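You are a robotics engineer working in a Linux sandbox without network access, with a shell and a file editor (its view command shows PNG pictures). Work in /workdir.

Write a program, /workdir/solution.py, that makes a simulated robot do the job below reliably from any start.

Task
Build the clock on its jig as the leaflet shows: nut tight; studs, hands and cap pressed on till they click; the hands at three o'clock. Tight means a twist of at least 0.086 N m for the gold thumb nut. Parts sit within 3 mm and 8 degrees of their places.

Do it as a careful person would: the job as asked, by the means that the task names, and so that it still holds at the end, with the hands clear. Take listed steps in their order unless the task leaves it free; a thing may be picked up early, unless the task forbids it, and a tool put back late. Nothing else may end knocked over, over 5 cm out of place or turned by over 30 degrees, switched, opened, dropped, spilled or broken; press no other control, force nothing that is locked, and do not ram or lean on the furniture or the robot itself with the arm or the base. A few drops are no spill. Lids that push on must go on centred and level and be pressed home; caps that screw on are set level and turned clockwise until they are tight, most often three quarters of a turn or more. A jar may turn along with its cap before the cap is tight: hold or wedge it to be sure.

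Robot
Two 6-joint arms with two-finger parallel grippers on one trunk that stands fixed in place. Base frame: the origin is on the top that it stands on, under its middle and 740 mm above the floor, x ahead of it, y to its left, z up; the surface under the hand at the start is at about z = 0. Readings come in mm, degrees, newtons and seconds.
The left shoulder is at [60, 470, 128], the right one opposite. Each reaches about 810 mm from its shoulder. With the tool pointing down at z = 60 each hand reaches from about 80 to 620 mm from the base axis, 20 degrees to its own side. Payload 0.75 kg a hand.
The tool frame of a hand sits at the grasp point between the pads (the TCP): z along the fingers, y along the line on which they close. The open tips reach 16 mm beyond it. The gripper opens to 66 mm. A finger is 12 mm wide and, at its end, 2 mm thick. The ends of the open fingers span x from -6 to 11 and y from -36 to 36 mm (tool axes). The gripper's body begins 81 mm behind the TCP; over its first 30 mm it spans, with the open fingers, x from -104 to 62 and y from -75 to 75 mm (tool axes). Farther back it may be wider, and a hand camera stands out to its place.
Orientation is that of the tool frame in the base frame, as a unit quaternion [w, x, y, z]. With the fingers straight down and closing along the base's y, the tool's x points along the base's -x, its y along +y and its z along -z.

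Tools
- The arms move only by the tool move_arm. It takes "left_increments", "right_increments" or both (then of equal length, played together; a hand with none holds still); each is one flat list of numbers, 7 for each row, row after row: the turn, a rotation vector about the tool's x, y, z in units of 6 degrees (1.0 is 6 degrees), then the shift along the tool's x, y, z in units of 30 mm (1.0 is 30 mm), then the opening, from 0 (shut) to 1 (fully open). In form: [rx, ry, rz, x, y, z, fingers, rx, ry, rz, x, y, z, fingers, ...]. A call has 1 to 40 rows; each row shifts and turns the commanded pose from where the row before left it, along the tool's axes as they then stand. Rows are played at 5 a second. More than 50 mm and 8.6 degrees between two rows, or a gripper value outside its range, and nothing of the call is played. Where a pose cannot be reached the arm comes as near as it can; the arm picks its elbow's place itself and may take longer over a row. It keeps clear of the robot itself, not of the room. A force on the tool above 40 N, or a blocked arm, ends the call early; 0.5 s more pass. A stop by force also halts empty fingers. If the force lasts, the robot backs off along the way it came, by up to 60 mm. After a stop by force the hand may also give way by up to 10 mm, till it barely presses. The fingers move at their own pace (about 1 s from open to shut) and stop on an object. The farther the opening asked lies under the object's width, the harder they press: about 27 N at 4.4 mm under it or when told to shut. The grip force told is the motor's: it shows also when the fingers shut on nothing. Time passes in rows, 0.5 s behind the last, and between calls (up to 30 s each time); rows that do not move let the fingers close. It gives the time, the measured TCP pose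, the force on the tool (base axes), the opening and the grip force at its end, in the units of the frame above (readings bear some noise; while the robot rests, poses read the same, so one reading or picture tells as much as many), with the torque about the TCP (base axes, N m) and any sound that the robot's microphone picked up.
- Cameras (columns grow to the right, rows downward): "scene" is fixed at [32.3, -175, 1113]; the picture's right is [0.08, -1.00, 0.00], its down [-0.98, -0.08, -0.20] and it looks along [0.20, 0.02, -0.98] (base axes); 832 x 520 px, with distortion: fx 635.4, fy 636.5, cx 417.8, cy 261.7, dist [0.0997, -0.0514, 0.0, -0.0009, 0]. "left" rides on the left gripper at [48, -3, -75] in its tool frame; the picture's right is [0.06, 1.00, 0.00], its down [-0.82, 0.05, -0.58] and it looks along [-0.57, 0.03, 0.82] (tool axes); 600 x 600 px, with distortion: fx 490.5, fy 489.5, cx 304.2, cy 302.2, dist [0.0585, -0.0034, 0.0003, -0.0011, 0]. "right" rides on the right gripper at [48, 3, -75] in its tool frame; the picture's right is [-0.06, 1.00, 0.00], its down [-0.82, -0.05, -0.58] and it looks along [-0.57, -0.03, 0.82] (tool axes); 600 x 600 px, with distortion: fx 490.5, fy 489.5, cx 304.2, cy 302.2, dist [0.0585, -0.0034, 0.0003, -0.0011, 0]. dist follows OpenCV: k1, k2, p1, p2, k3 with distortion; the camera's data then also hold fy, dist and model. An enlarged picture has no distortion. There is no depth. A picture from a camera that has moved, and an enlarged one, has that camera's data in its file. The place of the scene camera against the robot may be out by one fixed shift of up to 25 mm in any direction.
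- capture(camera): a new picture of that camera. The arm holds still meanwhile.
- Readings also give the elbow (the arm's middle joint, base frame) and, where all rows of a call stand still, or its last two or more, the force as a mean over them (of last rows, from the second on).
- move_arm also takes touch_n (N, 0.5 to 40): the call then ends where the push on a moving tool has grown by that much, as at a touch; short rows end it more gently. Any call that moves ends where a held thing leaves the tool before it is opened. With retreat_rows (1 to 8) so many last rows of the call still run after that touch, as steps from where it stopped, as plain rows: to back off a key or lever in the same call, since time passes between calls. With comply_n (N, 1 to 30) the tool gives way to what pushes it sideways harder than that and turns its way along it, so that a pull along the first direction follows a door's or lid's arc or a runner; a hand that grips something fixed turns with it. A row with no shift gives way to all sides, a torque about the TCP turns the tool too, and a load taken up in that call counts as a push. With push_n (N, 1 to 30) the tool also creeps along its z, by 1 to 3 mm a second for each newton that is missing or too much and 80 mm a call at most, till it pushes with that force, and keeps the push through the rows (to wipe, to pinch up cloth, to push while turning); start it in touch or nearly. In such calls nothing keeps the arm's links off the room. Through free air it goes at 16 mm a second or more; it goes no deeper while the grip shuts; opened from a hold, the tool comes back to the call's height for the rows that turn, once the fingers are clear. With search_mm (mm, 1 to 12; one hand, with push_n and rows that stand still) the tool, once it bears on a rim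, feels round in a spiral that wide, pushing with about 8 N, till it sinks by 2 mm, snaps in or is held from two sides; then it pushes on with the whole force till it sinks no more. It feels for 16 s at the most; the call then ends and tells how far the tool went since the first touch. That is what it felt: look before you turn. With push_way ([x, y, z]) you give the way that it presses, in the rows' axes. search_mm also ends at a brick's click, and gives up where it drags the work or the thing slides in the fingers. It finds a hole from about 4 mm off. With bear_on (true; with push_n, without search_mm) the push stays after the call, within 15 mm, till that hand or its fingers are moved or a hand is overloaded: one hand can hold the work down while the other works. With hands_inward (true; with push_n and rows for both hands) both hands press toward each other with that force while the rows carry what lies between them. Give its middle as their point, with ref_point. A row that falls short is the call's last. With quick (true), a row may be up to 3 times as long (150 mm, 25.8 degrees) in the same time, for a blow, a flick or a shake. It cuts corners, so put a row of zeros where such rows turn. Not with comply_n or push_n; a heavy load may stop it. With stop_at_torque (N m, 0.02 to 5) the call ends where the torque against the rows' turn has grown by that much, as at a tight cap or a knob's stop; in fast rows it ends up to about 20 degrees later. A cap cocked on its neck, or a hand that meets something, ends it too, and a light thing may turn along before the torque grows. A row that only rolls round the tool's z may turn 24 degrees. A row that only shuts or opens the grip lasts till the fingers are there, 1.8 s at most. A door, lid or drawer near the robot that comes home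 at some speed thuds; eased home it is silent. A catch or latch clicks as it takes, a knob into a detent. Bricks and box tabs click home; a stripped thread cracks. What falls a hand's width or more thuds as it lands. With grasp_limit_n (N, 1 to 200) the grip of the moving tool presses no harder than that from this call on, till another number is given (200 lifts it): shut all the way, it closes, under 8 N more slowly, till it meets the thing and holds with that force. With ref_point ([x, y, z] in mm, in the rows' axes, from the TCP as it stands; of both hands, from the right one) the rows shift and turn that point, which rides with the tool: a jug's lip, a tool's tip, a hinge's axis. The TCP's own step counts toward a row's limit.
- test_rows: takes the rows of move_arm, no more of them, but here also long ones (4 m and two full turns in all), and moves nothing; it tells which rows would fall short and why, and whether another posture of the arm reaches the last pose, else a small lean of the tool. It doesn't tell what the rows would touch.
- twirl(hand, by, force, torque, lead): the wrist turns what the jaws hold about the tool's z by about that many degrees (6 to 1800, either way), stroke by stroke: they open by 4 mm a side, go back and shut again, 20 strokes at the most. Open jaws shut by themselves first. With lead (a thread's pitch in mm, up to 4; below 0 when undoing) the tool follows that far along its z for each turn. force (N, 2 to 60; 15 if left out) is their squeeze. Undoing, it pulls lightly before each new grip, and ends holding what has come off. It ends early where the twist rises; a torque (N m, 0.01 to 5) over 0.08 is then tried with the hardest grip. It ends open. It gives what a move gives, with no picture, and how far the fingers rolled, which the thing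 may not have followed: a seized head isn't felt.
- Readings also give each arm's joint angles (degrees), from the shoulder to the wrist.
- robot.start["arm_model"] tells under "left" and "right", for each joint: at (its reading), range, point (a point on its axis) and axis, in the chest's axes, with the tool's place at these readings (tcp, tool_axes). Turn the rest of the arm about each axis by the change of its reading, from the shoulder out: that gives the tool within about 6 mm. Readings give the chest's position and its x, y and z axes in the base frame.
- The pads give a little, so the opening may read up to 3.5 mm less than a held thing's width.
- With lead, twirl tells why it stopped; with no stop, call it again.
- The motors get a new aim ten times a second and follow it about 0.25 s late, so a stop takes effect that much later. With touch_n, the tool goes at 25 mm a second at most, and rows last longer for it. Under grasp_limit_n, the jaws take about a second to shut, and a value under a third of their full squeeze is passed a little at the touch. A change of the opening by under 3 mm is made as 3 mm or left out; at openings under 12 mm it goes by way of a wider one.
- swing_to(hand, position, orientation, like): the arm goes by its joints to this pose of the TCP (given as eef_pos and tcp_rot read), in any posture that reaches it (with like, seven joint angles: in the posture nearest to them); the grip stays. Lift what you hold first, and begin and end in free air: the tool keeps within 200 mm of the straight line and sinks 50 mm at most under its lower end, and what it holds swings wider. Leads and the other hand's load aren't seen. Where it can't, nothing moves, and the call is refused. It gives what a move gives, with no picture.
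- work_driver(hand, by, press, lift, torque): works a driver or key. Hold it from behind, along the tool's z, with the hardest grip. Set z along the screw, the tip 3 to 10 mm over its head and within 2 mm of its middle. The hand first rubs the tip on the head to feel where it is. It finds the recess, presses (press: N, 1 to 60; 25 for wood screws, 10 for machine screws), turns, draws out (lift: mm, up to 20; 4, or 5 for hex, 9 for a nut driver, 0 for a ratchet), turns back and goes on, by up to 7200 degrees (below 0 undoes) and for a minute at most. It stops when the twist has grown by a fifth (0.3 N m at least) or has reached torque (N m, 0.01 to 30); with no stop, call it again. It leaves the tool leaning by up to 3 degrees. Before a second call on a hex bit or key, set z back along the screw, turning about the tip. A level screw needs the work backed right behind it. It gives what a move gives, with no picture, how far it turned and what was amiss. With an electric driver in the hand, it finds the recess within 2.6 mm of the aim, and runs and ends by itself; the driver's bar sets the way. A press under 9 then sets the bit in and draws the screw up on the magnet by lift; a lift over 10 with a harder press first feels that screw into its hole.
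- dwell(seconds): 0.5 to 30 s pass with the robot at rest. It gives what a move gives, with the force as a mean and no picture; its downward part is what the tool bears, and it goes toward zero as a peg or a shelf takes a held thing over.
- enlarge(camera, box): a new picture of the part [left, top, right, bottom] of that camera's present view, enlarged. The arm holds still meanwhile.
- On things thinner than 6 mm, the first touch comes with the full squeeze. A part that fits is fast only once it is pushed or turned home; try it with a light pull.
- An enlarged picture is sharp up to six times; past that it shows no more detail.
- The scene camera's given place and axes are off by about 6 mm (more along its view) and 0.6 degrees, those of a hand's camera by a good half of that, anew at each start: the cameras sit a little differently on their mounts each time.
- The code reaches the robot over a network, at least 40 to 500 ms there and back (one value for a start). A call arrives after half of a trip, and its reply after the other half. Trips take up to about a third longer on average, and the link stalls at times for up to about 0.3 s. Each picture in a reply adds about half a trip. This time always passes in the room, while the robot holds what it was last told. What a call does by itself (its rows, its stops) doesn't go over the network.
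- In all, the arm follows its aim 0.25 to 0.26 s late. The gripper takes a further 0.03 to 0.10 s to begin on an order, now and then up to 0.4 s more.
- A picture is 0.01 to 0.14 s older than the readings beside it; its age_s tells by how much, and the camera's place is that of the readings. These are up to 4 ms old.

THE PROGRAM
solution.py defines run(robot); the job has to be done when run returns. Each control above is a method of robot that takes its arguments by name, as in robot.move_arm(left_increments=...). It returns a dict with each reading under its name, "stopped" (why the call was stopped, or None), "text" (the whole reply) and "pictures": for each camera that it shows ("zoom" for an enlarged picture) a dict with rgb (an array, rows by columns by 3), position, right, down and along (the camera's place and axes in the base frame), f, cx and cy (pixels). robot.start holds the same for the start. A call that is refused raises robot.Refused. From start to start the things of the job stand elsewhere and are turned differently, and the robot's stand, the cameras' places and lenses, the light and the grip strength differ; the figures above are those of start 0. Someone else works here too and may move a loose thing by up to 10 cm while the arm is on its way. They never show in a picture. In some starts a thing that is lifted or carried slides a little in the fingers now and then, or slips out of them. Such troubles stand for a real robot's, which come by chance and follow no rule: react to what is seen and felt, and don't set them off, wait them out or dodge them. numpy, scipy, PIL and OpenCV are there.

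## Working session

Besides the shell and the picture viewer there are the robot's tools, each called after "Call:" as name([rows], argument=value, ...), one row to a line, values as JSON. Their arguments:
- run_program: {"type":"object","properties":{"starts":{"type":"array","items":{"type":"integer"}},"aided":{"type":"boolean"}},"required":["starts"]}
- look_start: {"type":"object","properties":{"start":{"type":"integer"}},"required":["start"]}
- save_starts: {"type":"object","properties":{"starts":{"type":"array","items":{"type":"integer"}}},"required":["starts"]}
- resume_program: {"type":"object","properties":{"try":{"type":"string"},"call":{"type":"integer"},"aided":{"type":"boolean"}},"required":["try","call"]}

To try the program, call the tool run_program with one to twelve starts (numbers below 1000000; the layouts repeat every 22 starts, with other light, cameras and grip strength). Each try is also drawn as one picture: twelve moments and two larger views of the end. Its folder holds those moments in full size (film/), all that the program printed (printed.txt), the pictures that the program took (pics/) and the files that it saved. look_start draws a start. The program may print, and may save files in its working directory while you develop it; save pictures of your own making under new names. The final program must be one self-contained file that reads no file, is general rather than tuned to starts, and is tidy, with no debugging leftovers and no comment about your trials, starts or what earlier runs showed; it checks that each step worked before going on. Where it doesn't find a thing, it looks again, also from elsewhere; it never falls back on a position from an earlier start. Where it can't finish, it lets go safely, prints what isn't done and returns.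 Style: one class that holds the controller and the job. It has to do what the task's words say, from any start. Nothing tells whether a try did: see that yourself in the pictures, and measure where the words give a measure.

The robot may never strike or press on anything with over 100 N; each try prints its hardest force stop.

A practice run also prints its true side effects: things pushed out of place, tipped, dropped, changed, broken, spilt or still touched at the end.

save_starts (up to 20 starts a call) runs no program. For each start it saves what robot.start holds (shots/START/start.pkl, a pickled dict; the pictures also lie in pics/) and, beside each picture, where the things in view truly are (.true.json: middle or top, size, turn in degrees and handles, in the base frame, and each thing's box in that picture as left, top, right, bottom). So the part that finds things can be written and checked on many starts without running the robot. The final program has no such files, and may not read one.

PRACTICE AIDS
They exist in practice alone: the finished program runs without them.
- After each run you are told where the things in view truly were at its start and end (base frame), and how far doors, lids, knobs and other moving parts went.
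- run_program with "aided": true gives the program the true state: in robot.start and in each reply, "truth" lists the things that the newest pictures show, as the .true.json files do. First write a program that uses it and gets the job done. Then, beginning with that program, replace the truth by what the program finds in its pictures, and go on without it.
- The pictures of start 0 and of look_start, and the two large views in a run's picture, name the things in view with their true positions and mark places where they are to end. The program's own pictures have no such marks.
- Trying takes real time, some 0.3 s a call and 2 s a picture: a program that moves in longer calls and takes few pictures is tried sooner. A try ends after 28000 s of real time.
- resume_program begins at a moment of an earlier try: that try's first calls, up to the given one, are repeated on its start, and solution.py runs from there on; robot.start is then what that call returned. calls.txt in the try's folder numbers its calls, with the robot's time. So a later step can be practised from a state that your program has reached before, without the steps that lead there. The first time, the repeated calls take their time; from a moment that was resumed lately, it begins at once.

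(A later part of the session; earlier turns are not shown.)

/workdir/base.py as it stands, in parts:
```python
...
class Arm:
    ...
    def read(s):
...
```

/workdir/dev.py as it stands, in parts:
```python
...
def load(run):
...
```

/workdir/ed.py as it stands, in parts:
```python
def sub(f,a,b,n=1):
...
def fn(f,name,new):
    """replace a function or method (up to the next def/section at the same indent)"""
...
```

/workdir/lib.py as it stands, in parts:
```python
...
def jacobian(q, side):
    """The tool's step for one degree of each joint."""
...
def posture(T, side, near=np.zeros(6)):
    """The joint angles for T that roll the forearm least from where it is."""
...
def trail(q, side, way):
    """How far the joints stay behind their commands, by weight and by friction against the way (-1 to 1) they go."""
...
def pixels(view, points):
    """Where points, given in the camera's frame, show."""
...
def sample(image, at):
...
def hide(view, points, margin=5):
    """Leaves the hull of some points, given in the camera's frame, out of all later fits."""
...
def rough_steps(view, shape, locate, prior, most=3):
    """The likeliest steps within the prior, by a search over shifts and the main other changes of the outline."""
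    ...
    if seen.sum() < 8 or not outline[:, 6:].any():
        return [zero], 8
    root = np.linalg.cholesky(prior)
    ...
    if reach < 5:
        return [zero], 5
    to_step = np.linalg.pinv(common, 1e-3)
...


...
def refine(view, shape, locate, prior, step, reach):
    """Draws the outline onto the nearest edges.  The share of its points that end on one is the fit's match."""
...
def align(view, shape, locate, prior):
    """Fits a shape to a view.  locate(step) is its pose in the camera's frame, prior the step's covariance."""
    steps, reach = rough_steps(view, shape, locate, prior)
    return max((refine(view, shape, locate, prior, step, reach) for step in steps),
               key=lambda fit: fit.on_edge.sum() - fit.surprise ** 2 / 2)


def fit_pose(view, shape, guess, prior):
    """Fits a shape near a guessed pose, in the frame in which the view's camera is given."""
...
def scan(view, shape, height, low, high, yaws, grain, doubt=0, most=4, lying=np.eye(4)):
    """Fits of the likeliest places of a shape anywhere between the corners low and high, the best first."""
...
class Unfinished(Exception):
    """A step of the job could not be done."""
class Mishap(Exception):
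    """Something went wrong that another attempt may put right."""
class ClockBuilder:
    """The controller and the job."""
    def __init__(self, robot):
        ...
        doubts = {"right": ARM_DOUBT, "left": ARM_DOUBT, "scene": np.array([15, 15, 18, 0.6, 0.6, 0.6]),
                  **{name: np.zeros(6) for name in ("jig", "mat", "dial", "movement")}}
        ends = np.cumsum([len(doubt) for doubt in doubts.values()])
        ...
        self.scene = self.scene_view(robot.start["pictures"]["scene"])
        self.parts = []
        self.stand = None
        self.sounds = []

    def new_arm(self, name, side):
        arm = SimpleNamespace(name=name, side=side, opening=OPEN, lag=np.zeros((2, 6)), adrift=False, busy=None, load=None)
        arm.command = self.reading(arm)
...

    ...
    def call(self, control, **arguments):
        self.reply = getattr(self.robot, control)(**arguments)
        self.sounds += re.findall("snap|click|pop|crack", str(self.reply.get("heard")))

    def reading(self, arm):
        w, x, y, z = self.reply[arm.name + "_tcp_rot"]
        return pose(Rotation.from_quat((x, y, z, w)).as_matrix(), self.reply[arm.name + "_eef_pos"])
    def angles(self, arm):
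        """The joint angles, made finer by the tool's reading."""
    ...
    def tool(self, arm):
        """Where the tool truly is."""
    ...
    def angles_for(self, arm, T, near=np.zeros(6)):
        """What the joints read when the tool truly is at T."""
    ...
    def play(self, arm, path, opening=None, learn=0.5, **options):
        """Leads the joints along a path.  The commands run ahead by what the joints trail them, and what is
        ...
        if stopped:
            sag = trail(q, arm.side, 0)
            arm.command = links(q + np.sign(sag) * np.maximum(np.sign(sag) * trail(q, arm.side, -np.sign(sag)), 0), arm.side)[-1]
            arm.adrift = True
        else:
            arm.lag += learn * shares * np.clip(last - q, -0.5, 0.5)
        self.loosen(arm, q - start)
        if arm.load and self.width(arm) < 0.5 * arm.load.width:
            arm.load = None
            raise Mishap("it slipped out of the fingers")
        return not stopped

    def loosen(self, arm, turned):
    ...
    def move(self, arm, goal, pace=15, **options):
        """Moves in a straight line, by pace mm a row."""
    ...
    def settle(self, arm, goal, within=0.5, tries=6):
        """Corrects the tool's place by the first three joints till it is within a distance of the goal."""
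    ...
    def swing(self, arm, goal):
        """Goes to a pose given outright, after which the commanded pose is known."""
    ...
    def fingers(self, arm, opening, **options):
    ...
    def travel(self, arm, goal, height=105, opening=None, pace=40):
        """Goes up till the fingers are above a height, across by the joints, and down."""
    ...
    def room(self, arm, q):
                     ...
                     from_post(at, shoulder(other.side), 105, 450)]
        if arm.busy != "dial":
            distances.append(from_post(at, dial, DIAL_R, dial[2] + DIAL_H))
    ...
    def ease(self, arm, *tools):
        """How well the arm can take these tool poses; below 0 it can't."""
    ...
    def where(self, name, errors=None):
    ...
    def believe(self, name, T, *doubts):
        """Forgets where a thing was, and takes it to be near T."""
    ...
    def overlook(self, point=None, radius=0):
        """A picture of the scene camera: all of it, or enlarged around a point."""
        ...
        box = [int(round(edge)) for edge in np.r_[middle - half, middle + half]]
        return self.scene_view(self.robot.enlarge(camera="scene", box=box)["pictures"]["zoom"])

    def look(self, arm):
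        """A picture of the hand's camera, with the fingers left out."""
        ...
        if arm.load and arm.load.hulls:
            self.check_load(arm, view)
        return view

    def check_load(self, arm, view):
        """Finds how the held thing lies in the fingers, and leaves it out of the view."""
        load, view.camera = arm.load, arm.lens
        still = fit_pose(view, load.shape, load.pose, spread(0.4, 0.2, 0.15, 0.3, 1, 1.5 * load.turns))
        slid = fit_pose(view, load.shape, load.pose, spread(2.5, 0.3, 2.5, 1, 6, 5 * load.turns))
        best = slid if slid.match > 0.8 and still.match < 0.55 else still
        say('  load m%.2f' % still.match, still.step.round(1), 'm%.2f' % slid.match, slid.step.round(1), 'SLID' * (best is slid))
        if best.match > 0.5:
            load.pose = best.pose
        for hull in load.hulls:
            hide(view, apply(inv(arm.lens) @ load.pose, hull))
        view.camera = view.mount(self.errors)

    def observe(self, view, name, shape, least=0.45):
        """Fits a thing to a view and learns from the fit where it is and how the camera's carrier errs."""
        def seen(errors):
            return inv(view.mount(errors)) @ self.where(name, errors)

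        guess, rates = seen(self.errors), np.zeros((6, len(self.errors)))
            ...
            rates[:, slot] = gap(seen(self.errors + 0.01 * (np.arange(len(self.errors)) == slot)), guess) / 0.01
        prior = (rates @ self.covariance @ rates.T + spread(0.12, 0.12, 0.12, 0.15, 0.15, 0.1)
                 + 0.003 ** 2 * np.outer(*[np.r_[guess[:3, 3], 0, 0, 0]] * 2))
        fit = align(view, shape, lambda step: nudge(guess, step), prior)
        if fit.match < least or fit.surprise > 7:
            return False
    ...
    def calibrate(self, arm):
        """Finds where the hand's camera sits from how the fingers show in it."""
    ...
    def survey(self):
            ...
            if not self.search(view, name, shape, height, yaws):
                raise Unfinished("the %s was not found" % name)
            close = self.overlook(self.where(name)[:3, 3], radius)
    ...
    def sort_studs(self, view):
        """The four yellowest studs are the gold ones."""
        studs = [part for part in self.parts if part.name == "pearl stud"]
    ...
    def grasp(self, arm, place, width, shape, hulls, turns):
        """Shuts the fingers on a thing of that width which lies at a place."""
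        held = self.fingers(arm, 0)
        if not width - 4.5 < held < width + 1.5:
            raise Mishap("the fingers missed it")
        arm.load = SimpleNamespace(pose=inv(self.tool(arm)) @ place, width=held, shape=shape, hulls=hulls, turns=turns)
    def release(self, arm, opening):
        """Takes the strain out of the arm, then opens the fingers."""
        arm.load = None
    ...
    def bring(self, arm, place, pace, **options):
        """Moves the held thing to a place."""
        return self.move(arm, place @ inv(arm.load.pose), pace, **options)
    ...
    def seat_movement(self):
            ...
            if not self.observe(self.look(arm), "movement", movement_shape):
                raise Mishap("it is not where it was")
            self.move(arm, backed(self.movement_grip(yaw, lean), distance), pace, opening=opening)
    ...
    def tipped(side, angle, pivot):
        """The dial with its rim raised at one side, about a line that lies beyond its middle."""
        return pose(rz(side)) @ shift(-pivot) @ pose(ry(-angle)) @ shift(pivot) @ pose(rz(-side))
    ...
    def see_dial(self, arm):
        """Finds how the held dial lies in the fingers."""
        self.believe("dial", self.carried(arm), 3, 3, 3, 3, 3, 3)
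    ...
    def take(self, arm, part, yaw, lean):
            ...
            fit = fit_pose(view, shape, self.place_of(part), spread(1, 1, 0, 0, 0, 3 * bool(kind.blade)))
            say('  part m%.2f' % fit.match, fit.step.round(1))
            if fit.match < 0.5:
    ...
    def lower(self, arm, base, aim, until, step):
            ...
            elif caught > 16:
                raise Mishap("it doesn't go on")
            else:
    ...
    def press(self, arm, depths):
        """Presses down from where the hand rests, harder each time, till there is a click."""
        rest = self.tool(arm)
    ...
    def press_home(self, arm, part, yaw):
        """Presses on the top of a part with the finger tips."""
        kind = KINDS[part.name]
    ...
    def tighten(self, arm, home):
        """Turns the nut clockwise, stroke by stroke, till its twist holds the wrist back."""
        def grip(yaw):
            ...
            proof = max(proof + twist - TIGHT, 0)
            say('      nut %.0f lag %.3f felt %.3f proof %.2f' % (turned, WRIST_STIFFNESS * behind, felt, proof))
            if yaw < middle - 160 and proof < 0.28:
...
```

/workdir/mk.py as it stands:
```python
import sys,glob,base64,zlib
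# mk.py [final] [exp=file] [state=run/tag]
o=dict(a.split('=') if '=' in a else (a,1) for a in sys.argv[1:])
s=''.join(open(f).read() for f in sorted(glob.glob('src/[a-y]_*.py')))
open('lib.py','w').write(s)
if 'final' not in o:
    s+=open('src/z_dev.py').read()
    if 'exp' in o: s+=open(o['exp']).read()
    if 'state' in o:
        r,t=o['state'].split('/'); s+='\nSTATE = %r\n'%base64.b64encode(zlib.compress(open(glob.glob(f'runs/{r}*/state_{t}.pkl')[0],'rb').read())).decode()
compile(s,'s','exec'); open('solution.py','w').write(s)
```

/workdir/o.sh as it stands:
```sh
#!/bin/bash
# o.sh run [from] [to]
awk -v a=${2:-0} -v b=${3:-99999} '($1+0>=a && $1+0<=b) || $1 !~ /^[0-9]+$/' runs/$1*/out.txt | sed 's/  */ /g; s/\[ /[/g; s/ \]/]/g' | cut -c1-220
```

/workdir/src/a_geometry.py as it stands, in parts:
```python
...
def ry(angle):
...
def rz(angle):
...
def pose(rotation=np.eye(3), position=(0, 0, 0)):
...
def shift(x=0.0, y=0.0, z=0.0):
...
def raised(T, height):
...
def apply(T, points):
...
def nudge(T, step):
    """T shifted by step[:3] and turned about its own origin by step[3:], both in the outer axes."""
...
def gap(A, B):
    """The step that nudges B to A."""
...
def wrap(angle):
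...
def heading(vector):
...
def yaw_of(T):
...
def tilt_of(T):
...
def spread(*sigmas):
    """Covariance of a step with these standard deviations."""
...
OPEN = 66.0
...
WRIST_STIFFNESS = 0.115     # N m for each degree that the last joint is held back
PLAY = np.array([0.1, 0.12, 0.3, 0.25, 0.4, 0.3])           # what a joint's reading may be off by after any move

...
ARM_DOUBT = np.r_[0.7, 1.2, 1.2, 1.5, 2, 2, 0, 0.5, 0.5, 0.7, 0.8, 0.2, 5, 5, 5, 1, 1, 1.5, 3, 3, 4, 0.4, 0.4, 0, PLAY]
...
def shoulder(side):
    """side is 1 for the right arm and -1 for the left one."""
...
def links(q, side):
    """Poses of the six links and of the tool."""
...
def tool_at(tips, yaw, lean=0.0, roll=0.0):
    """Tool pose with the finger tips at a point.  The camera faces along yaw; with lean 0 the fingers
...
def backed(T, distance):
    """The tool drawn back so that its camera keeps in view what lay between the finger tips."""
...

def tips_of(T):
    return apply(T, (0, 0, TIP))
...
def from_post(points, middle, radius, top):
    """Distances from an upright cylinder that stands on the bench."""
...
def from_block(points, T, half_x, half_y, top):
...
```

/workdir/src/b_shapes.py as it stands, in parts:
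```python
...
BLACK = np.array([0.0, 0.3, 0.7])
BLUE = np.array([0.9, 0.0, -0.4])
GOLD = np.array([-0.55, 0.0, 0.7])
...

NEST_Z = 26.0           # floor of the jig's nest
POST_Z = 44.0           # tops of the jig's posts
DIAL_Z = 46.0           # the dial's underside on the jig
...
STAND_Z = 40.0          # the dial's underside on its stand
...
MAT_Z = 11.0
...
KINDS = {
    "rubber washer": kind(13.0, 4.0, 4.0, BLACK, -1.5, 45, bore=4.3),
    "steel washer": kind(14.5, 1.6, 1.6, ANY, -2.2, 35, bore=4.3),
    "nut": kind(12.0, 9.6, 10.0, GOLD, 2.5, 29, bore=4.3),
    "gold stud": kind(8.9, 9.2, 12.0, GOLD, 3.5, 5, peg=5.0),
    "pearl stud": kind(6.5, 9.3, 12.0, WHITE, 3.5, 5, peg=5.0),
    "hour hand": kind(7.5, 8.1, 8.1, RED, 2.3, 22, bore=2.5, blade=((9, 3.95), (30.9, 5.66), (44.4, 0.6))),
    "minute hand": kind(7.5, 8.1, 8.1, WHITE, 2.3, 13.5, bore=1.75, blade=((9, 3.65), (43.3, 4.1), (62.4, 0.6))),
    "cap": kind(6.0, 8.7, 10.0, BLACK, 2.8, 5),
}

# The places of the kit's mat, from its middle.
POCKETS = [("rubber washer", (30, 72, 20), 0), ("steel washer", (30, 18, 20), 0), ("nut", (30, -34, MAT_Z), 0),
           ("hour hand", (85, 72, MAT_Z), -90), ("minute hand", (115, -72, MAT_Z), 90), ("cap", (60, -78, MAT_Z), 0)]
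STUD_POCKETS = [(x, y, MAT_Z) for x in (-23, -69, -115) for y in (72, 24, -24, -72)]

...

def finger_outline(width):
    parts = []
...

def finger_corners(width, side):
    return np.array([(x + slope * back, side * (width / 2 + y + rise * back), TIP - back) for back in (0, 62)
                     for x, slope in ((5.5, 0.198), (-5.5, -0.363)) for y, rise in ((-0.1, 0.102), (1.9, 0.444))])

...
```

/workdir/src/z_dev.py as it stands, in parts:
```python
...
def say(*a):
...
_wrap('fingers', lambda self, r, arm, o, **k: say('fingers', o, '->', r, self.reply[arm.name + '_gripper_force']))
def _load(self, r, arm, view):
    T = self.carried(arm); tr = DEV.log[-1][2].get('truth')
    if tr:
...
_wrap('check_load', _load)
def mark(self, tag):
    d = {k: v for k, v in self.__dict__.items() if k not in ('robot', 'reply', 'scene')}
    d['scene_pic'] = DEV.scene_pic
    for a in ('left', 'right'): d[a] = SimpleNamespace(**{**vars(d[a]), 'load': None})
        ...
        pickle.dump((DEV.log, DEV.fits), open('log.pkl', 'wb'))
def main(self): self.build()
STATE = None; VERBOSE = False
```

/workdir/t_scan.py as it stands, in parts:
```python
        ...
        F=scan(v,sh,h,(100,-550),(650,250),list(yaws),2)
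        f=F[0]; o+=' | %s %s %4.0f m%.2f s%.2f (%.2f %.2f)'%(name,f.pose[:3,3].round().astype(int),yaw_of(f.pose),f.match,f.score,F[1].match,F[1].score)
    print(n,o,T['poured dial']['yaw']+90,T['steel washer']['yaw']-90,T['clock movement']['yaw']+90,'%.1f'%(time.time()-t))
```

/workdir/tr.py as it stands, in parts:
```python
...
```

View /workdir/v/a.png

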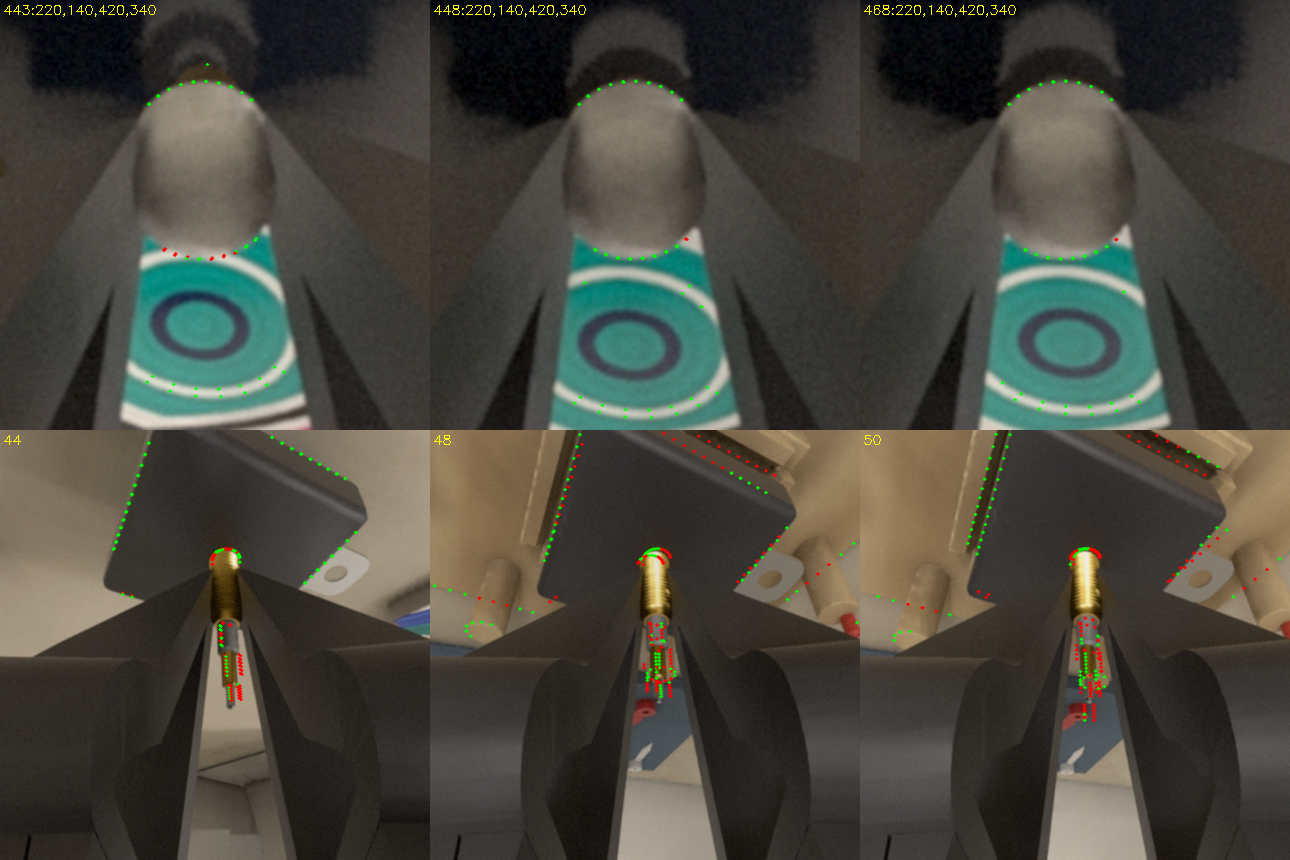

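```bash
cd /workdir && cat > x1.py <<'E'
def main(self):
    R = self.right
    say(self.reply['right_eef_pos'], self.reply['right_contact_force'])
    r = self.robot.move_arm(right_increments=[0]*7*3, push_n=14, search_mm=3)
    say(r['text'])
    r = self.robot.move_arm(right_increments=[0]*7*1)
    say(r['right_eef_pos'], r['right_contact_force'])
    r = self.robot.capture(camera='right'); say([(t['name'], t['centre'], t['tilt']) for t in r['truth']])
E
python3 mk.py exp=x1.py state=027_start42/fail
```

```text
(no output)
```

Call:
resume_program(try="027_start42", call=448, aided=true)

```text
start 42: the program ran to its end; ended at 820 s after 3 calls; force stops 0; side effects: clock stud8 is still touched; picture: runs/028_start42/film.png
truly, at the start (base frame, mm): clock movement middle [419.0, 93.0, 30.0], turned 19.0 degrees; poured dial middle [228.0, 53.0, 43.0], turned -91.0 degrees; rubber washer middle [320.0, -357.0, 22.0], turned 99.0 degrees; steel washer middle [329.0, -410.0, 21.0], turned 99.0 degrees; gold thumb nut middle [337.0, -461.0, 16.0], turned 99.0 degrees; gold stud middle [245.0, -515.0, 14.0], turned 99.0 degrees; gold stud middle [283.0, -460.0, 14.0], turned 99.0 degrees; gold stud middle [185.0, -427.0, 14.0], turned 99.0 degrees; gold stud middle [192.0, -474.0, 14.0], turned 99.0 degrees; pearl stud middle [177.0, -380.0, 14.0], turned 99.0 degrees; pearl stud middle [230.0, -420.0, 14.0], turned 99.0 degrees; pearl stud middle [200.0, -522.0, 14.0], turned 99.0 degrees; pearl stud middle [268.0, -365.0, 14.0], turned 99.0 degrees; pearl stud middle [238.0, -467.0, 14.0], turned 99.0 degrees; pearl stud middle [291.0, -507.0, 14.0], turned 99.0 degrees; pearl stud middle [276.0, -412.0, 14.0], turned 99.0 degrees
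truly, at the end (base frame, mm): clock movement middle [311.0, -185.0, 57.0], turned -90.0 degrees; poured dial middle [298.0, -186.0, 49.0], turned -89.0 degrees; steel washer middle [298.0, -186.0, 53.0], turned 124.0 degrees; gold thumb nut middle [298.0, -185.0, 59.0], turned 97.0 degrees; gold stud middle [299.0, -253.0, 55.0], turned 99.0 degrees; gold stud middle [365.0, -185.0, 55.0], turned -171.0 degrees; gold stud middle [231.0, -186.0, 55.0], turned 129.0 degrees; gold stud middle [297.0, -119.0, 55.0], turned 84.0 degrees; pearl stud middle [177.0, -380.0, 14.0], turned 99.0 degrees; pearl stud middle [230.0, -420.0, 14.0], turned 99.0 degrees; pearl stud middle [199.0, -522.0, 14.0], turned 99.0 degrees; pearl stud middle [237.0, -467.0, 14.0], turned 99.0 degrees; pearl stud middle [265.0, -244.0, 55.0], turned 10.0 degrees; pearl stud middle [332.0, -244.0, 55.0], turned 129.0 degrees; pearl stud middle [222.0, -372.0, 14.0], turned 99.0 degrees; long minute hand middle [422.0, -459.0, 15.0], turned 9.0 degrees
```

```bash
cd /workdir && ./o.sh 028 | grep -vE "^left|^chest"
```

```text
0 [267.9, -238.1, 77.1] [-2.6, -4.6, 12.5]
1 !! move_arm stopped in row 3 (right hand): it sank and bears again, or is held from two sides; the commanded pose is now the measured one ['the right tool went since the first touch: [-1.4, -1.4, -5.4]', 'heard: snap',
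1 time_s: 818.3
right_eef_pos: [266.5, -239.5, 71.5]
right_tcp_rot: [0.022, -0.45, 0.893, 0.004]
right_contact_force: [-0.1, 0.5, 3.4]
right_mean force: [-1.04, -0.64, 11.71]
right_moment: [0.0, 0.12, -0.04]
right_gripper_width: 11.4
right_gripper_force: 33.5
right_joint angles: [48.5, -2.5, 0.0, 124.5, -0.6, 55.5, -4.6]
right_elbow: [91.0, -435.1, 429.9]
right joints allow a turn about the tool's z of: [180.0, -170.0]
the right tool went since the first touch: [-1.4, -1.4, -5.4]
heard: snap
stopped in row 3 (right hand): it sank and bears again, or is held from two sides; the commanded pose is now the measured one
2 [266.5, -239.5, 71.5] [1.1, 0.8, 2.8]
3 [('clock movement', [311.0, -185.0, 57.0], 0), ('poured dial', [298.0, -186.0, 49.0], 0), ('rubber washer', [298.0, -186.0, 44.0], 0), ('steel washer', [298.0, -186.0, 53.0], 0), ('gold thumb nut', [298.0, -185.0, 59.0
3 MARK end cpu 1
```

```bash
cd /workdir && for s in 25 42 28 29 31 32; do echo "== $s $(./o.sh 027_start$s | grep -c 'heard: snap') snaps"; ./o.sh 027_start$s | grep " nut [0-9]" | tail -6 | awk '{printf "%s:%s/%s ", $3,$5,$7}'; ./o.sh 027_start$s | grep "MARK nut"; python3 tr.py 027_start$s "thumb" | rev | cut -c1-170 | rev; done; ./o.sh 027_start41 92 124 | grep -E "dial in hand|plan|see scene" | cut -c1-150 | tail -12; python3 tr.py 027_start41 dial movement
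```

```text
== 25 13 snaps
2140:0.087/0.099 2150:0.061/0.120 2160:0.093/0.100 2170:0.070/0.098 2180:0.138/0.238 2190:0.202/0.310 277 MARK nut cpu 52
== 42 6 snaps
2060:0.030/-0.011 2100:0.031/-0.019 2140:0.075/0.010 2180:0.148/0.139 2190:0.202/0.290 2200:0.247/0.360 276 MARK nut cpu 58
== 28 14 snaps
2090:-0.004/0.035 2130:-0.018/0.035 2140:0.022/0.105 2180:0.113/0.178 2190:0.150/0.223 2200:0.206/0.297 276 MARK nut cpu 56
== 29 15 snaps
2150:0.109/0.082 2160:0.086/0.125 2170:0.098/0.133 2180:0.114/0.169 2190:0.132/0.163 2200:0.210/0.295 277 MARK nut cpu 59
== 31 13 snaps
2097:0.023/-0.043 2137:0.042/0.032 2147:0.026/0.030 2187:0.148/0.179 2197:0.196/0.240 2207:0.209/0.330 277 MARK nut cpu 58
== 32 14 snaps
2137:-0.002/0.019 2147:0.056/0.125 2157:0.015/0.041 2197:0.137/0.171 2207:0.234/0.354 2217:0.262/0.368 281 MARK nut cpu 59
107 see scene dial True m0.97 n598 s1.7 [0.3 -1.9 -4.1 3.7 1.5 -0.4] [309.5 -186.3 88.2] y-0.6 t0.7
107 dial in hand [-0.35 2.46 1.12 -3.94 -0.28 -0.27]
109 see scene dial True m0.96 n598 s2.7 [0.3 -2.5 -8.2 5.4 1.5 -0.1] [310.3 -186.3 85.5] y-0.5 t1.7
109 dial in hand [-0.68 4.4 0.8 -5.57 -0.41 0.32]
111 see scene dial True m0.97 n598 s3.9 [0.8 -4. -12.5 6.5 2. -0.] [311.4 -186.5 82.8] y-1.0 t2.2
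111 dial in hand [-1.29 6.99 0.7 -6.78 -0.63 0.35]
113 see scene dial True m0.97 n598 s5.0 [1.9 -4.9 -16. 8. 3.5 0.7] [312.9 -186.3 80.1] y-1.9 t3.3
113 dial in hand [-2.52 8.96 -0.23 -8.47 -2.04 0.14]
115 see scene dial True m0.96 n598 s5.8 [2.8 -6.6 -18.7 8.3 4.2 1.2] [314.2 -186.2 78.] y-2.3 t3.1
115 dial in hand [-3.38 10.98 -1.47 -8.95 -2.89 0.16]
122 see scene dial True m0.94 n598 s1.8 [0.5 -0.8 -2.9 3.2 -0.4 3.6] [312.7 -187.5 47.6] y-3.3 t3.6
123 plan steel washer [24.8 0. 13.1 43.1]
dial: 0[221 7 43 -38 0] 96[223 8 50 -38 16] 98[224 6 104 -38 16] 99[223 6 105 -38 16] 100[225 4 113 -38 7] 101[298 -183 109 -88 6] 102[298 -184 99 -88 6] 104[295 -184 92 -90 5] 106[295 -184 92 -91 1] 108[295 -183 92 -91 2] 110[295 -183 91 -91 2] 112[296 -183 91 -92 3] 114[296 -182 91 -92 3] 116[297 -182 91 -93 2] 117[297 -185 72 -94 11] 118[297 -185 69 -94 13] 119[298 -186 64 -94 10] 120[298 -185 54 -93 4] 148[299 -186 54 -93 4] 149[299 -186 54 -93 3]
movement: 0[481 102 30 28 0] 43[481 101 50 28 0] 45[305 -190 87 -104 7] 46[315 -186 88 -103 7] 47[302 -189 70 -104 7] 48[302 -189 69 -104 7] 49[304 -189 67 -104 7] 51[305 -189 65 -102 5] 52[305 -188 65 -102 5] 53[305 -186 63 -101 0] 76[306 -185 63 -101 0] 78[306 -186 63 -101 0] 81[307 -186 63 -101 0] 82[308 -184 63 -101 0] 84[307 -185 63 -101 0] 87[311 -188 63 -100 0] 104[311 -188 64 -100 0] 106[311 -188 63 -101 0] 108[311 -188 63 -100 1] 112[311 -188 63 -100 0] 117[311 -185 56 -90 0]bash: rev: command not found
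bash: rev: command not found
Exception ignored on flushing sys.stdout:
BrokenPipeError: [Errno 32] Broken pipe
bash: rev: command not found
bash: rev: command not found
Exception ignored on flushing sys.stdout:
BrokenPipeError: [Errno 32] Broken pipe
bash: rev: command not found
bash: rev: command not found
Exception ignored on flushing sys.stdout:
BrokenPipeError: [Errno 32] Broken pipe
bash: rev: command not found
bash: rev: command not found
Exception ignored on flushing sys.stdout:
BrokenPipeError: [Errno 32] Broken pipe
bash: rev: command not found
bash: rev: command not found
Exception ignored on flushing sys.stdout:
BrokenPipeError: [Errno 32] Broken pipe
bash: rev: command not found
bash: rev: command not found
Exception ignored on flushing sys.stdout:
BrokenPipeError: [Errno 32] Broken pipe
```

```bash
cd /workdir && for s in 25 31 32; do echo "== $s"; ./o.sh 027_start$s | grep -B22 "PRESSED \[\]" | grep -E "press/|LEFT|off|PRESSED" | sed 's/press\///; s/ w [0-9.]*$//' | cut -c1-120; done;  python3 tr.py 027_start29 thumb | tail -c 200;  python3 tr.py 027_start31 thumb | tail -c 200
```

```text
== 25
556 726s fit_part r n2 tips [333.5 -121.9 57.6] err [0.1 0. 3.9] 0.2 F [2 2 14]
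557 727s fit_part r n2 tips [333.5 -121.9 57.6] err [0.1 0.1 5.9] 0.2 F [0 -2 15]
558 728s fit_part r n3 tips [334.1 -121.2 57.5] err [0.7 0.8 7.3] 0.3 F [0 -2 18]
562 LEFT pearl stud [] m0.98 [0.3 0.1 2.2 -0. 0. 0.]
568 738s press_home r n2 tips [333.5 -122. 64.8] err [0.4 0.4 2.5] 0.3 F [4 5 13]
569 739s press_home r n2 tips [333.8 -121.4 64.7] err [0.6 1.1 4.4] 0.8 F [2 2 13]
570 740s press_home r n3 tips [333.8 -121.4 64.6] err [0.5 1. 6.3] 1.0 F [2 3 15]
571 742s press_home r n3 tips [333.8 -121.4 64.7] err [0.6 1. 7.9] 1.0 F [-2 -3 13]
572 743s press_home r n4 tips [333.8 -121.4 64.6] err [0.5 1. 9.3] 1.2 F [-4 -3 16]
573 PRESSED []
592 off [0.1 0. 4.8] 1
593 off [-0. -0.4 1.9] 2
594 770s fit_part r n2 tips [358.4 -147.4 56.4] err [0.4 0.2 3.7] 0.2 F [0 2 7]
595 771s fit_part r n2 tips [358.4 -147.3 56.1] err [0.3 0.4 5.4] 0.6 F [0 2 12]
596 772s fit_part r n3 tips [358.5 -147.2 55.8] err [0.4 0.5 6.6] 0.7 F [0 4 15]
600 LEFT pearl stud [] m1.00 [0.3 0.1 2.2 -0. 0. 0.]
606 784s press_home r n2 tips [358.3 -147.2 64.8] err [0.2 0.2 2.8] 0.1 F [2 4 11]
607 785s press_home r n2 tips [358.4 -147.1 64.8] err [0.3 0.4 4.7] 0.3 F [0 1 13]
608 786s press_home r n3 tips [358.8 -146.8 64.5] err [0.7 0.7 6.5] 0.5 F [-4 -3 13]
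609 788s press_home r n3 tips [359. -146.6 64.4] err [0.9 0.9 7.9] 0.5 F [-3 -1 16]
610 789s press_home r n4 tips [358.9 -146.6 64.3] err [0.8 0.8 9.3] 0.6 F [-1 0 20]
611 PRESSED []
== 31
640 off [0.7 0. 4.] 2
641 off [0.5 0.8 1.6] 3
642 806s fit_part r n2 tips [401.9 -154.3 54.9] err [0. -0.1 3.5] 0.4 F [3 3 14]
643 807s fit_part r n2 tips [401.9 -154.3 54.9] err [0. -0. 5.5] 0.4 F [1 1 16]
644 808s fit_part r n3 tips [401.8 -154.3 54.5] err [-0.1 -0. 6.7] 0.4 F [0 0 16]
648 LEFT pearl stud [] m1.00 [0.3 0.3 1.7 -0. 0. 0.]
654 818s press_home r n2 tips [402.4 -154.5 64.1] err [0.5 0.3 2.6] 0.3 F [3 2 12]
655 819s press_home r n2 tips [402.6 -154.4 63.7] err [0.6 0.5 4.2] 0.4 F [5 3 14]
656 820s press_home r n3 tips [402.7 -154.3 63.5] err [0.7 0.6 6.] 0.4 F [3 2 16]
657 822s press_home r n3 tips [402.7 -154.2 63.5] err [0.7 0.6 7.5] 0.5 F [2 1 18]
658 823s press_home r n4 tips [402.7 -154.2 63.5] err [0.7 0.6 9.] 0.7 F [1 0 18]
659 PRESSED []
== 32
566 off [-0.4 -0.3 3.] 0
567 off [-0.3 -0.2 1.9] 0
568 736s fit_part r n2 tips [354.1 -148.7 56.5] err [0. 0.4 3.7] 0.8 F [1 6 12]
569 737s fit_part r n2 tips [354.1 -148.7 56.5] err [0.1 0.3 5.8] 0.9 F [0 5 14]
570 738s fit_part r n3 tips [354.2 -148.7 56.7] err [0.2 0.3 7.5] 1.0 F [-2 -1 14]
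574 LEFT pearl stud [] m1.00 [0.2 0.1 1.9 -0. 0. -0.]
580 750s press_home r n2 tips [354.5 -148.1 64.5] err [0.3 0.3 2.8] 0.1 F [1 1 9]
581 751s press_home r n2 tips [354.4 -147.7 64.2] err [0.3 0.6 4.5] 0.2 F [1 0 11]
582 752s press_home r n3 tips [354.8 -147.4 63.7] err [0.6 0.8 6.1] 0.5 F [2 4 14]
583 753s press_home r n3 tips [354.8 -147.3 63.7] err [0.5 1. 7.6] 0.8 F [0 1 14]
584 754s press_home r n4 tips [354.8 -147.2 63.6] err [0.5 1. 9.] 0.9 F [-1 0 18]
585 PRESSED []
] 273[348 -185 59 90 0] 274[348 -185 59 89 0] 275[348 -185 59 90 0] 628[347 -186 59 90 0] 629[348 -185 59 90 0] 634[348 -186 59 90 0] 641[348 -185 59 90 0] 665[347 -186 59 90 0] 672[348 -185 59 90 0]
] 700[348 -185 59 79 0] 720[349 -185 59 79 0] 730[349 -184 59 79 0] 731[348 -184 59 79 0] 733[348 -185 59 79 0] 734[348 -186 59 79 0] 735[348 -185 59 79 0] 736[349 -185 59 79 0] 753[348 -185 59 79 0]
```

```bash
cd /workdir && cat > t4.py <<'E'
import pickle,glob,sys
from lib import *
np.set_printoptions(suppress=True,precision=2,linewidth=200)
for s in (25,28,29,31,32):
    log,_=pickle.load(open('runs/027_start%d/log.pkl'%s,'rb')); X=[];Y=[]
    for n,k,d in log[280:]:
        if 'dev' not in d or d['dev']['side']!=1: continue
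        q=d['dev']['q']; qc=posture(d['dev']['command'],1,q); J=jacobian(q,1)
        tau=np.degrees(J[:3].T@d['right_contact_force'])/1000+J[3:].T@d['right_moment']
        X.append(-tau); Y.append(qc-q-trail(q,1,0*q))
    X=np.array(X);Y=np.array(Y)
    print(s,[np.r_[np.polyfit(X[:,j],Y[:,j],1),np.corrcoef(X[:,j],Y[:,j])[0,1]] for j in range(6)])
E
python3 t4.py | sed 's/array//g'
```

```text
25 [([ 0.1 , -0.09,  0.16]), ([0.2 , 0.39, 0.81]), ([0.19, 0.32, 0.81]), ([0.22, 0.13, 0.24]), ([ 0.24, -0.64,  0.4 ]), ([ 1.12, -0.17,  0.13])]
28 [([ 0.18, -0.01,  0.25]), ([0.18, 0.64, 0.82]), ([ 0.19, -0.12,  0.84]), ([ 0.23, -0.06,  0.18]), ([ 0.12, -0.49,  0.21]), ([ 0.81, -0.08,  0.12])]
29 [([0.18, 0.24, 0.28]), ([0.2 , 0.35, 0.8 ]), ([ 0.15, -0.32,  0.69]), ([ 0.35, -0.2 ,  0.37]), ([ 0.12, -0.08,  0.26]), ([1.3 , 0.25, 0.17])]
31 [([0.19, 0.26, 0.27]), ([ 0.2 , -0.15,  0.83]), ([0.16, 0.4 , 0.81]), ([ 0.31, -0.02,  0.25]), ([ 0.09, -0.34,  0.19]), ([1.19, 0.34, 0.17])]
32 [([ 0.12, -0.1 ,  0.14]), ([0.19, 0.58, 0.8 ]), ([ 0.18, -0.28,  0.78]), ([0.35, 0.23, 0.37]), ([ 0.21, -0.33,  0.35]), ([ 1.52, -0.21,  0.18])]
```

```bash
cd /workdir && for s in 25 42 33 28 29 31 32; do python3 tr.py 027_start$s dial | sed 's/ 1[2-9][0-9]\[.*//; s/ [0-9]*\[/ [/g' | cut -c24-; ./o.sh 027_start$s 96 120| grep -E "see scene dial" | sed 's/.*\] \[/[/' | tr '\n' ' ' | sed 's/\[[-0-9. ]* \([0-9.]*\)\]/\1/g'; echo; done; cat runs/027*/out.txt | awk '/plan/{n=$3} /off/{gsub(/[][]/," "); if($NF==1) printf "%s:%s ", substr(n,1,1),$(NF-1)}'
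```

```text
] [200 -27 50 -84 15] [200 -27 50 -83 15] [200 -26 100 -83 17] [198 -27 111 -84 7] [299 -186 107 -90 5] [298 -186 97 -90 5] [298 -186 92 -90 5] [297 -186 81 -90 5] [299 -187 75 -90 5] [299 -186 68 -90 6] [298 -186 64 -90 6] [299 -186 61 -90 7] [299 -186 60 -90 7] [299 -186 58 -90 7] [299 -185 56 -90 4] [299 -185 51 -90 2] [299 -185 49 -90 0]
95.9 y0.0 t5.5 90. y-0.1 t5.1 79.8 y-0.3 t5.1 73.7 y-0.1 t5.0 66.4 y-0.0 t6.0 61.9 y-0.0 t6.4 59.2 y0.1 t6.9 46.6 y0.2 t0.2 
 [229 52 50 -92 15] [229 52 51 -92 15] [229 55 102 -93 16] [229 54 102 -93 16] [228 55 115 -92 7] [302 -187 109 -90 6] [301 -190 98 -91 6] [301 -190 98 -91 5] [301 -185 92 -90 5] [300 -185 83 -90 5] [300 -185 76 -90 5] [300 -185 68 -90 6] [300 -186 67 -90 6] [299 -186 64 -90 6] [299 -186 63 -90 6] [299 -186 59 -90 7] [299 -186 60 -90 7] [299 -186 58 -90 7] [298 -185 56 -90 5] [298 -185 52 -90 2] [298 -185 49 -90 0]
97.1 y-0.6 t5.5 91.4 y0.1 t5.2 81.9 y-0.1 t5.0 74.2 y0.0 t5.0 66.2 y0.2 t5.8 61.7 y-0.2 t5.8 57.3 y0.3 t6.9 45.9 y0.3 t0.2 
] [201 -63 50 -73 15] [201 -65 101 -73 16] [201 -65 113 -74 7] [349 -186 108 -90 6] [348 -186 97 -90 6] [348 -186 93 -90 5] [348 -185 93 -90 5] [348 -185 84 -90 5] [348 -183 76 -90 5] [349 -186 68 -90 6] [348 -185 64 -90 6] [348 -185 60 -90 7] [347 -185 60 -90 7] [347 -185 58 -90 7] [347 -185 56 -90 5] [346 -185 52 -90 2] [347 -185 49 -90 0]
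95.2 y-0.2 t5.8 90.9 y-0.1 t5.1 82.2 y0.1 t5.1 74.2 y0.5 t5.1 65.9 y-0.2 t5.9 62.3 y0.2 t5.6 58.1 y0.0 t7.0 45.5 y-0.3 t0.3 
 [199 9 50 -87 15] [199 10 102 -87 17] [199 13 112 -86 7] [302 -184 108 -90 5] [302 -184 99 -90 5] [302 -185 99 -90 5] [299 -184 93 -90 5] [299 -184 92 -90 5] [298 -186 84 -90 5] [298 -185 75 -90 5] [300 -185 69 -90 6] [299 -186 67 -90 6] [299 -187 67 -90 6] [299 -186 67 -90 5] [299 -186 63 -90 6] [299 -185 60 -90 8] [299 -185 57 -90 6] [298 -184 53 -90 3] [298 -185 49 -90 0]
96.8 y0.3 t5.3 90.5 y0.1 t5.0 82.1 y-0.3 t4.9 73.5 y-0.3 t5.0 67. y0.2 t6.1 65. y-0.2 t5.9 64.4 y-0.1 t5.2 46.2 y-0.1 t0.1 
 [284 29 50 -81 15] [283 26 98 -81 17] [282 26 114 -82 7] [349 -187 112 -90 5] [349 -186 100 -90 5] [349 -185 91 -90 5] [349 -186 83 -90 5] [349 -186 77 -90 5] [349 -185 76 -90 5] [349 -186 69 -90 6] [348 -186 66 -90 5] [348 -186 65 -90 6] [348 -185 61 -90 7] [348 -185 58 -90 7] [348 -185 56 -90 5] [347 -186 52 -90 2] [347 -186 49 -90 0]
97.8 y0.1 t5.1 89.4 y0.2 t5.3 80.4 y-0.2 t5.2 74.4 y-0.3 t4.8 67.1 y-0.3 t5.8 63.1 y0.0 t5.4 58.3 y-0.1 t7.0 45.8 y0.0 t0.2 
] [216 -19 50 -59 15] [216 -19 50 -58 15] [216 -20 101 -59 17] [218 -22 113 -59 7] [348 -186 109 -90 5] [349 -187 99 -90 5] [349 -184 93 -90 5] [349 -183 93 -90 5] [350 -185 84 -90 5] [350 -187 75 -90 5] [349 -185 68 -90 6] [349 -184 67 -90 6] [349 -184 66 -90 5] [350 -185 66 -90 5] [349 -185 59 -90 7] [349 -185 57 -90 6] [348 -186 55 -90 4] [348 -186 51 -90 1] [348 -186 49 -90 0]
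97.4 y-0.5 t5.2 91.7 y-0.1 t5.0 82.6 y-0.2 t4.8 73.7 y-0.5 t5.2 66.3 y-0.4 t6.1 64.4 y-0.3 t5.3 57.5 y-0.3 t6.8 46.5 y-0.1 t0.2 
 [243 17 51 -65 16] [242 17 51 -65 16] [242 16 104 -65 17] [241 13 110 -65 8] [298 -186 108 -90 5] [299 -187 97 -90 5] [299 -185 92 -90 5] [299 -186 83 -90 5] [298 -184 76 -90 5] [298 -185 69 -90 6] [299 -185 64 -90 6] [298 -185 60 -90 7] [298 -185 61 -90 7] [298 -185 58 -90 7] [298 -185 56 -90 5] [297 -185 52 -90 2] [297 -185 49 -90 0]
96.1 y-0.2 t5.5 90.7 y0.0 t4.9 82. y-0.1 t4.8 75.1 y0.0 t5.0 67.5 y0.0 t6.0 63.2 y0.0 t6.2 59.4 y0.1 t6.8 46.3 y0.0 t0.1 
p:4.8 p:3.3 p:2.7 g:5. g:4.8 m:4.4 c:4.5 g:4.9 g:5.9 p:4.7 p:5.7 p:4.1 m:8.3 s:9. r:23.4 r:7.7 p:6. 
```

```bash
cd /workdir && cp -r src src_v1 && cat > src/e_job.py <<'E'

    # ------------------------------------------------------------------------------------ survey

    def shape_of(self, name):
        """What there is to be seen of one of the big things by now."""
        parts = [part for part in self.parts if part.on == name]
        if name == "mat":
            return joined([mat_shape] + [placed(part.pose, part_shape(part.name, 12)) for part in parts])
        if name == "dial":
            return covered(dial_shape, [(apply(part.pose, (0, 0, z)), KINDS[part.name].radius + 1.5)
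                                        for part in parts for z in (0.1, KINDS[part.name].height)])
        return jig_shape if name == "jig" else nested_shape if "movement" in self.built else movement_shape

    def closer(self, name, least=0.45):
        """Fits a thing to an enlarged picture of the scene camera, and gives that picture if it fits."""
        view = self.overlook(self.where(name)[:3, 3], THINGS[name].radius)
        return view if self.observe(view, name, least) else None

    def search(self, name):
        """Seeks a thing all over the bench."""
        view = self.overlook()
        for height in THINGS[name].heights:
            fit = scan(view, self.shape_of(name), height, (80, -580), (680, 280), THINGS[name].yaws, 2, 10)[0]
            if fit.match > 0.45:
                self.believe(name, pose(fit.pose[:3, :3], (*fit.pose[:2, 3], height)), 30, 30, 0, 0, 0, 4)
                if self.observe(view, name, 0.4):
                    self.doubt(name, 1, 1, 5 * (name == "movement"), 0, 0, 1)
                    return self.closer(name)
        return None

    def find(self, name):
        """Finds one of the big things, if need be with the arms moved aside, and gives a close picture of it."""
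        view = self.search(name)
        for x, y in LOOKOUTS:
            if not view:
                for arm in (self.right, self.left):
                    self.swing(arm, tool_at((x, y * arm.side, 190), 45 * arm.side))
                view = self.search(name)
        if not view:
            raise Unfinished("the %s was not found" % name)
        if name == "movement":
            self.find_hanger(view)
        return view

    def find_hanger(self, view):
        """The movement's case is square, so its hanger tells which way round it lies."""
        def contrast(turned):
            T = inv(view.camera) @ self.where("movement") @ pose(rz(turned))
            on, *beside = (sample(view.image, pixels(view, apply(T, [[(x, y, 1) for x in range(40, 49) for y in ys]])))[0].mean(0)
                           for ys in ((-7, 7), (14, 16), (-14, -16)))
            return min(abs(np.log(on / off)).mean() + 3 * np.log(on / off) @ (-1, 0, 1) for off in beside)

        self.anchors["movement"] = self.anchors["movement"] @ pose(rz(max((0, 90, 180, 270), key=contrast)))

    def sort_studs(self, view):
        """The four yellowest studs are the gold ones."""
        studs = [part for part in self.parts if KINDS[part.name].peg]
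        tops = np.array([apply(inv(view.camera) @ self.place_of(stud), (0, 0, 10)) for stud in studs])
        red, _, blue = sample(cv2.blur(view.image, (9, 9)), pixels(view, tops)[None])[0].T
        for rank, index in enumerate(np.argsort(blue / (red + 1))):
            studs[index].name = "gold stud" if rank < 4 else "pearl stud"

    def survey(self):
        """Finds the things, then looks at them with each hand from several sides, which shows the arms' errors."""
        for name in ("dial", "jig", "movement"):
            self.find(name)
        self.sort_studs(self.find("mat"))
        self.stand = self.where("dial")[:3, 3]
        for arm in (self.right, self.left):
            self.swing(arm, tool_at((300, -380 * arm.side, 190), 20 * arm.side))
            self.calibrate(arm)
        for arm, views in ((self.left, (("dial", -60, 0), ("dial", -130, -35), ("jig", -70, -20), ("dial", 0, -35))),
                           (self.right, (("dial", 60, 0), ("dial", 0, -35), ("jig", -40, -35), ("jig", 45, 0)))):
            for name, yaw, lean in views:
                self.travel(arm, backed(tool_at((*self.where(name)[:2, 3], 40), yaw, lean), THINGS[name].radius - 10), opening=OPEN)
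                self.observe(self.look(arm), name)
            self.park(arm)

    def take_stock(self):
        """Checks that the big things are where they were, and finds those that are not."""
        for arm in (self.left, self.right):
            self.park(arm)
        carried = {"dial": ("jig", "movement"), "movement": ("movement",)}
        followers = [name for done in self.built for name in carried.get(done, ())]
        for name in THINGS:
            if name not in followers:
                self.doubt(name, 1, 1, 0, 0, 0, 0.5)
                if not self.closer(name):
                    self.find(name)
        if "jig" in followers:
            self.believe("jig", raised(self.where("dial"), -DIAL_Z), 1, 1, 0, 0, 0, 1)
        if "movement" in followers:
            self.believe("movement", self.nest(), 0.6, 0.6, 0, 0, 0, 1)

    def park(self, arm):
        """Takes the arm out of the scene camera's way."""
        self.travel(arm, tool_at((130, -230, 170), 70) if arm is self.right else tool_at((300, 380, 170), -20))

    # ---------------------------------------------------------------------------------- handling

    def grasp(self, arm, place, width, shape, hulls, turns):
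        """Shuts the fingers on a thing of that width which lies at a place."""
        held = self.fingers(arm, 0)
        if not width - 4.5 < held < width + 1.5:
            self.fingers(arm, min(held + 14, OPEN))
            raise Mishap("the fingers missed it")
        arm.load = SimpleNamespace(pose=inv(self.tool(arm)) @ place, width=held, shape=shape, hulls=hulls, turns=turns)

    def release(self, arm, opening):
        """Takes the strain out of the arm, then opens the fingers."""
        arm.load = None
        self.play(arm, [self.angles(arm)], learn=0)
        self.fingers(arm, opening)

    def carried(self, arm):
        return self.tool(arm) @ arm.load.pose

    def bring(self, arm, place, pace, **options):
        """Moves the held thing to a place."""
        return self.move(arm, place @ inv(arm.load.pose), pace, **options)

    def clicked(self):
        return self.sounds[-1:] in (["snap"], ["click"])

    def see_work(self, arm, base):
        view = self.look(arm)
        for name in ("jig", "movement") if base == "movement" else (base,):
            self.observe(view, name)
        return view

    def lower(self, arm, base, aim, entry, until, step):
        """Lowers the held thing into its hole or along its shaft, which it meets at the height entry above its
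        home, down to the height until.  Where it catches, it is lifted and aimed anew, or it feels its way in."""
        def height():
            return self.carried(arm)[2, 3] - aim(0)[2, 3]

        def sinks(aside):
            before = height()
            for depth in (step, step + 2):
                self.bring(arm, aside @ aim(before - depth), 3, learn=0)
                say('      off', (self.carried(arm) - aim(0))[:3, 3].round(1), tries)
                if before - height() > 1.2 or height() < until:
                    return True
            return False

        catch = entry
        for tries in range(9):
            aside = shift(*rz(137 * tries) @ (0.6 * np.sqrt(max(tries - 2, 0)), 0, 0))
            self.bring(arm, aside @ aim(catch + 7), 3)
            self.see_work(arm, base)
            for above in (4, 1.5):
                self.bring(arm, aside @ aim(catch + above), 3, learn=0.5 * (catch > entry - 2 or above > 2))
            while height() > until and not self.clicked() and sinks(aside):
                pass
            if height() < until + 0.6 or self.clicked():
                return
            if tries % 3 == 2 or height() < until + 1.8:
                self.feel(arm)
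                if height() < until + 1.6 or self.clicked():
                    return
            if entry + 1 < height() < entry + 6:    # it hangs lower in the fingers than the camera can tell
                sight = arm.load.pose[:3, 3] - arm.lens[:3, 3]
                arm.load.pose[:3, 3] -= sight * (height() - entry) / (self.tool(arm)[2, :3] @ sight)
            catch = height()
        raise Mishap("it doesn't go on")

    def press(self, arm, forces):
        """Presses down from where the hand rests, harder each time, till there is a click."""
        rest = self.angles(arm)
        for force in forces:
            if self.clicked() or self.reply[arm.name + "_contact_force"][2] > 32:
                break
            self.play(arm, [rest - force * GIVE * jacobian(rest, arm.side)[2]], learn=0)

    # ---------------------------------------------------------------------------------- movement

    def movement_grip(self, yaw, lean):
        level = rz(-yaw_of(self.where("movement")))
        return self.where("movement") @ pose(level) @ tool_at((0, 0, 28), yaw, lean) @ shift(z=3)

    def nest(self, height=0):
        return raised(self.where("jig"), NEST_Z + height)

    def seat_movement(self):
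        def merit(option):
            arm, yaw, lean = option
            take = self.movement_grip(yaw, lean)
            return self.ease(arm, take, self.nest() @ inv(self.where("movement")) @ take) + lean / 10

        self.busy = "movement"
        arm = self.left if self.left.load else self.right
        if not arm.load:
            arm, yaw, lean = max(itertools.product((self.right, self.left), range(-180, 180, 10), (0, -20, -35, -45, -55)), key=merit)
            say('plan', arm.name, yaw, lean, merit((arm, yaw, lean)))
            self.travel(arm, backed(self.movement_grip(yaw, lean), 80), opening=OPEN)
            self.doubt("movement", 2, 2, 2, 0, 0, 2)
            for distance, pace, opening in ((25, 15, OPEN), (6, 6, 30), (0, 3, 30)):
                if not self.observe(self.look(arm), "movement"):
                    raise Mishap("it is not where it was")
                self.move(arm, backed(self.movement_grip(yaw, lean), distance), pace, opening=opening)
            self.grasp(arm, self.where("movement"), 8, movement_shape, MOVEMENT_HULLS, True)
            self.move(arm, raised(self.tool(arm), 20))
            self.look(arm)
        self.travel(arm, self.nest(30) @ inv(arm.load.pose), 110)
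        self.see_work(arm, "jig")
        self.lower(arm, "jig", self.nest, NEST_WALL, 2.2, 3)
        self.release(arm, 30)
        self.move(arm, backed(self.tool(arm), 70), opening=OPEN)
        self.believe("movement", self.nest(), 2, 2, 2, 2, 2, 4)
        self.see_work(arm, "movement")
        self.park(arm)
        seen = self.closer("jig") and self.closer("movement")
        off = gap(self.where("movement"), self.nest())
        say('NEST', off)
        if not seen or norm(off[:2]) > 2.5 or off[2] > 4 or norm(off[3:]) > 4:
            raise Mishap("it doesn't lie in its nest")
        self.believe("movement", self.nest(), 0.6, 0.6, 0, 0, 0, 1)

    # -------------------------------------------------------------------------------------- dial

    @staticmethod
    def tipped(side, angle, pivot):
        """The dial with its rim raised at one side, about a line that lies beyond its middle."""
        return pose(rz(side)) @ shift(-pivot) @ pose(ry(-angle)) @ shift(pivot) @ pose(rz(-side))

    @staticmethod
    def rim_grip(side, roll):
        return tool_at(rz(side) @ (DIAL_R - 24, 0, DIAL_H / 2), side + 180, -90, roll)

    def plan_dial(self):
        def merit(option):
            arm, side, roll = option
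            take = raised(self.where("dial") @ self.tipped(side, 16, 25) @ self.rim_grip(side, roll), -4)
            put = raised(self.where("jig"), 62) @ self.tipped(side, 8, 0) @ self.rim_grip(side, roll)
            tools = take, take @ shift(z=-45), put, put @ shift(z=-45)
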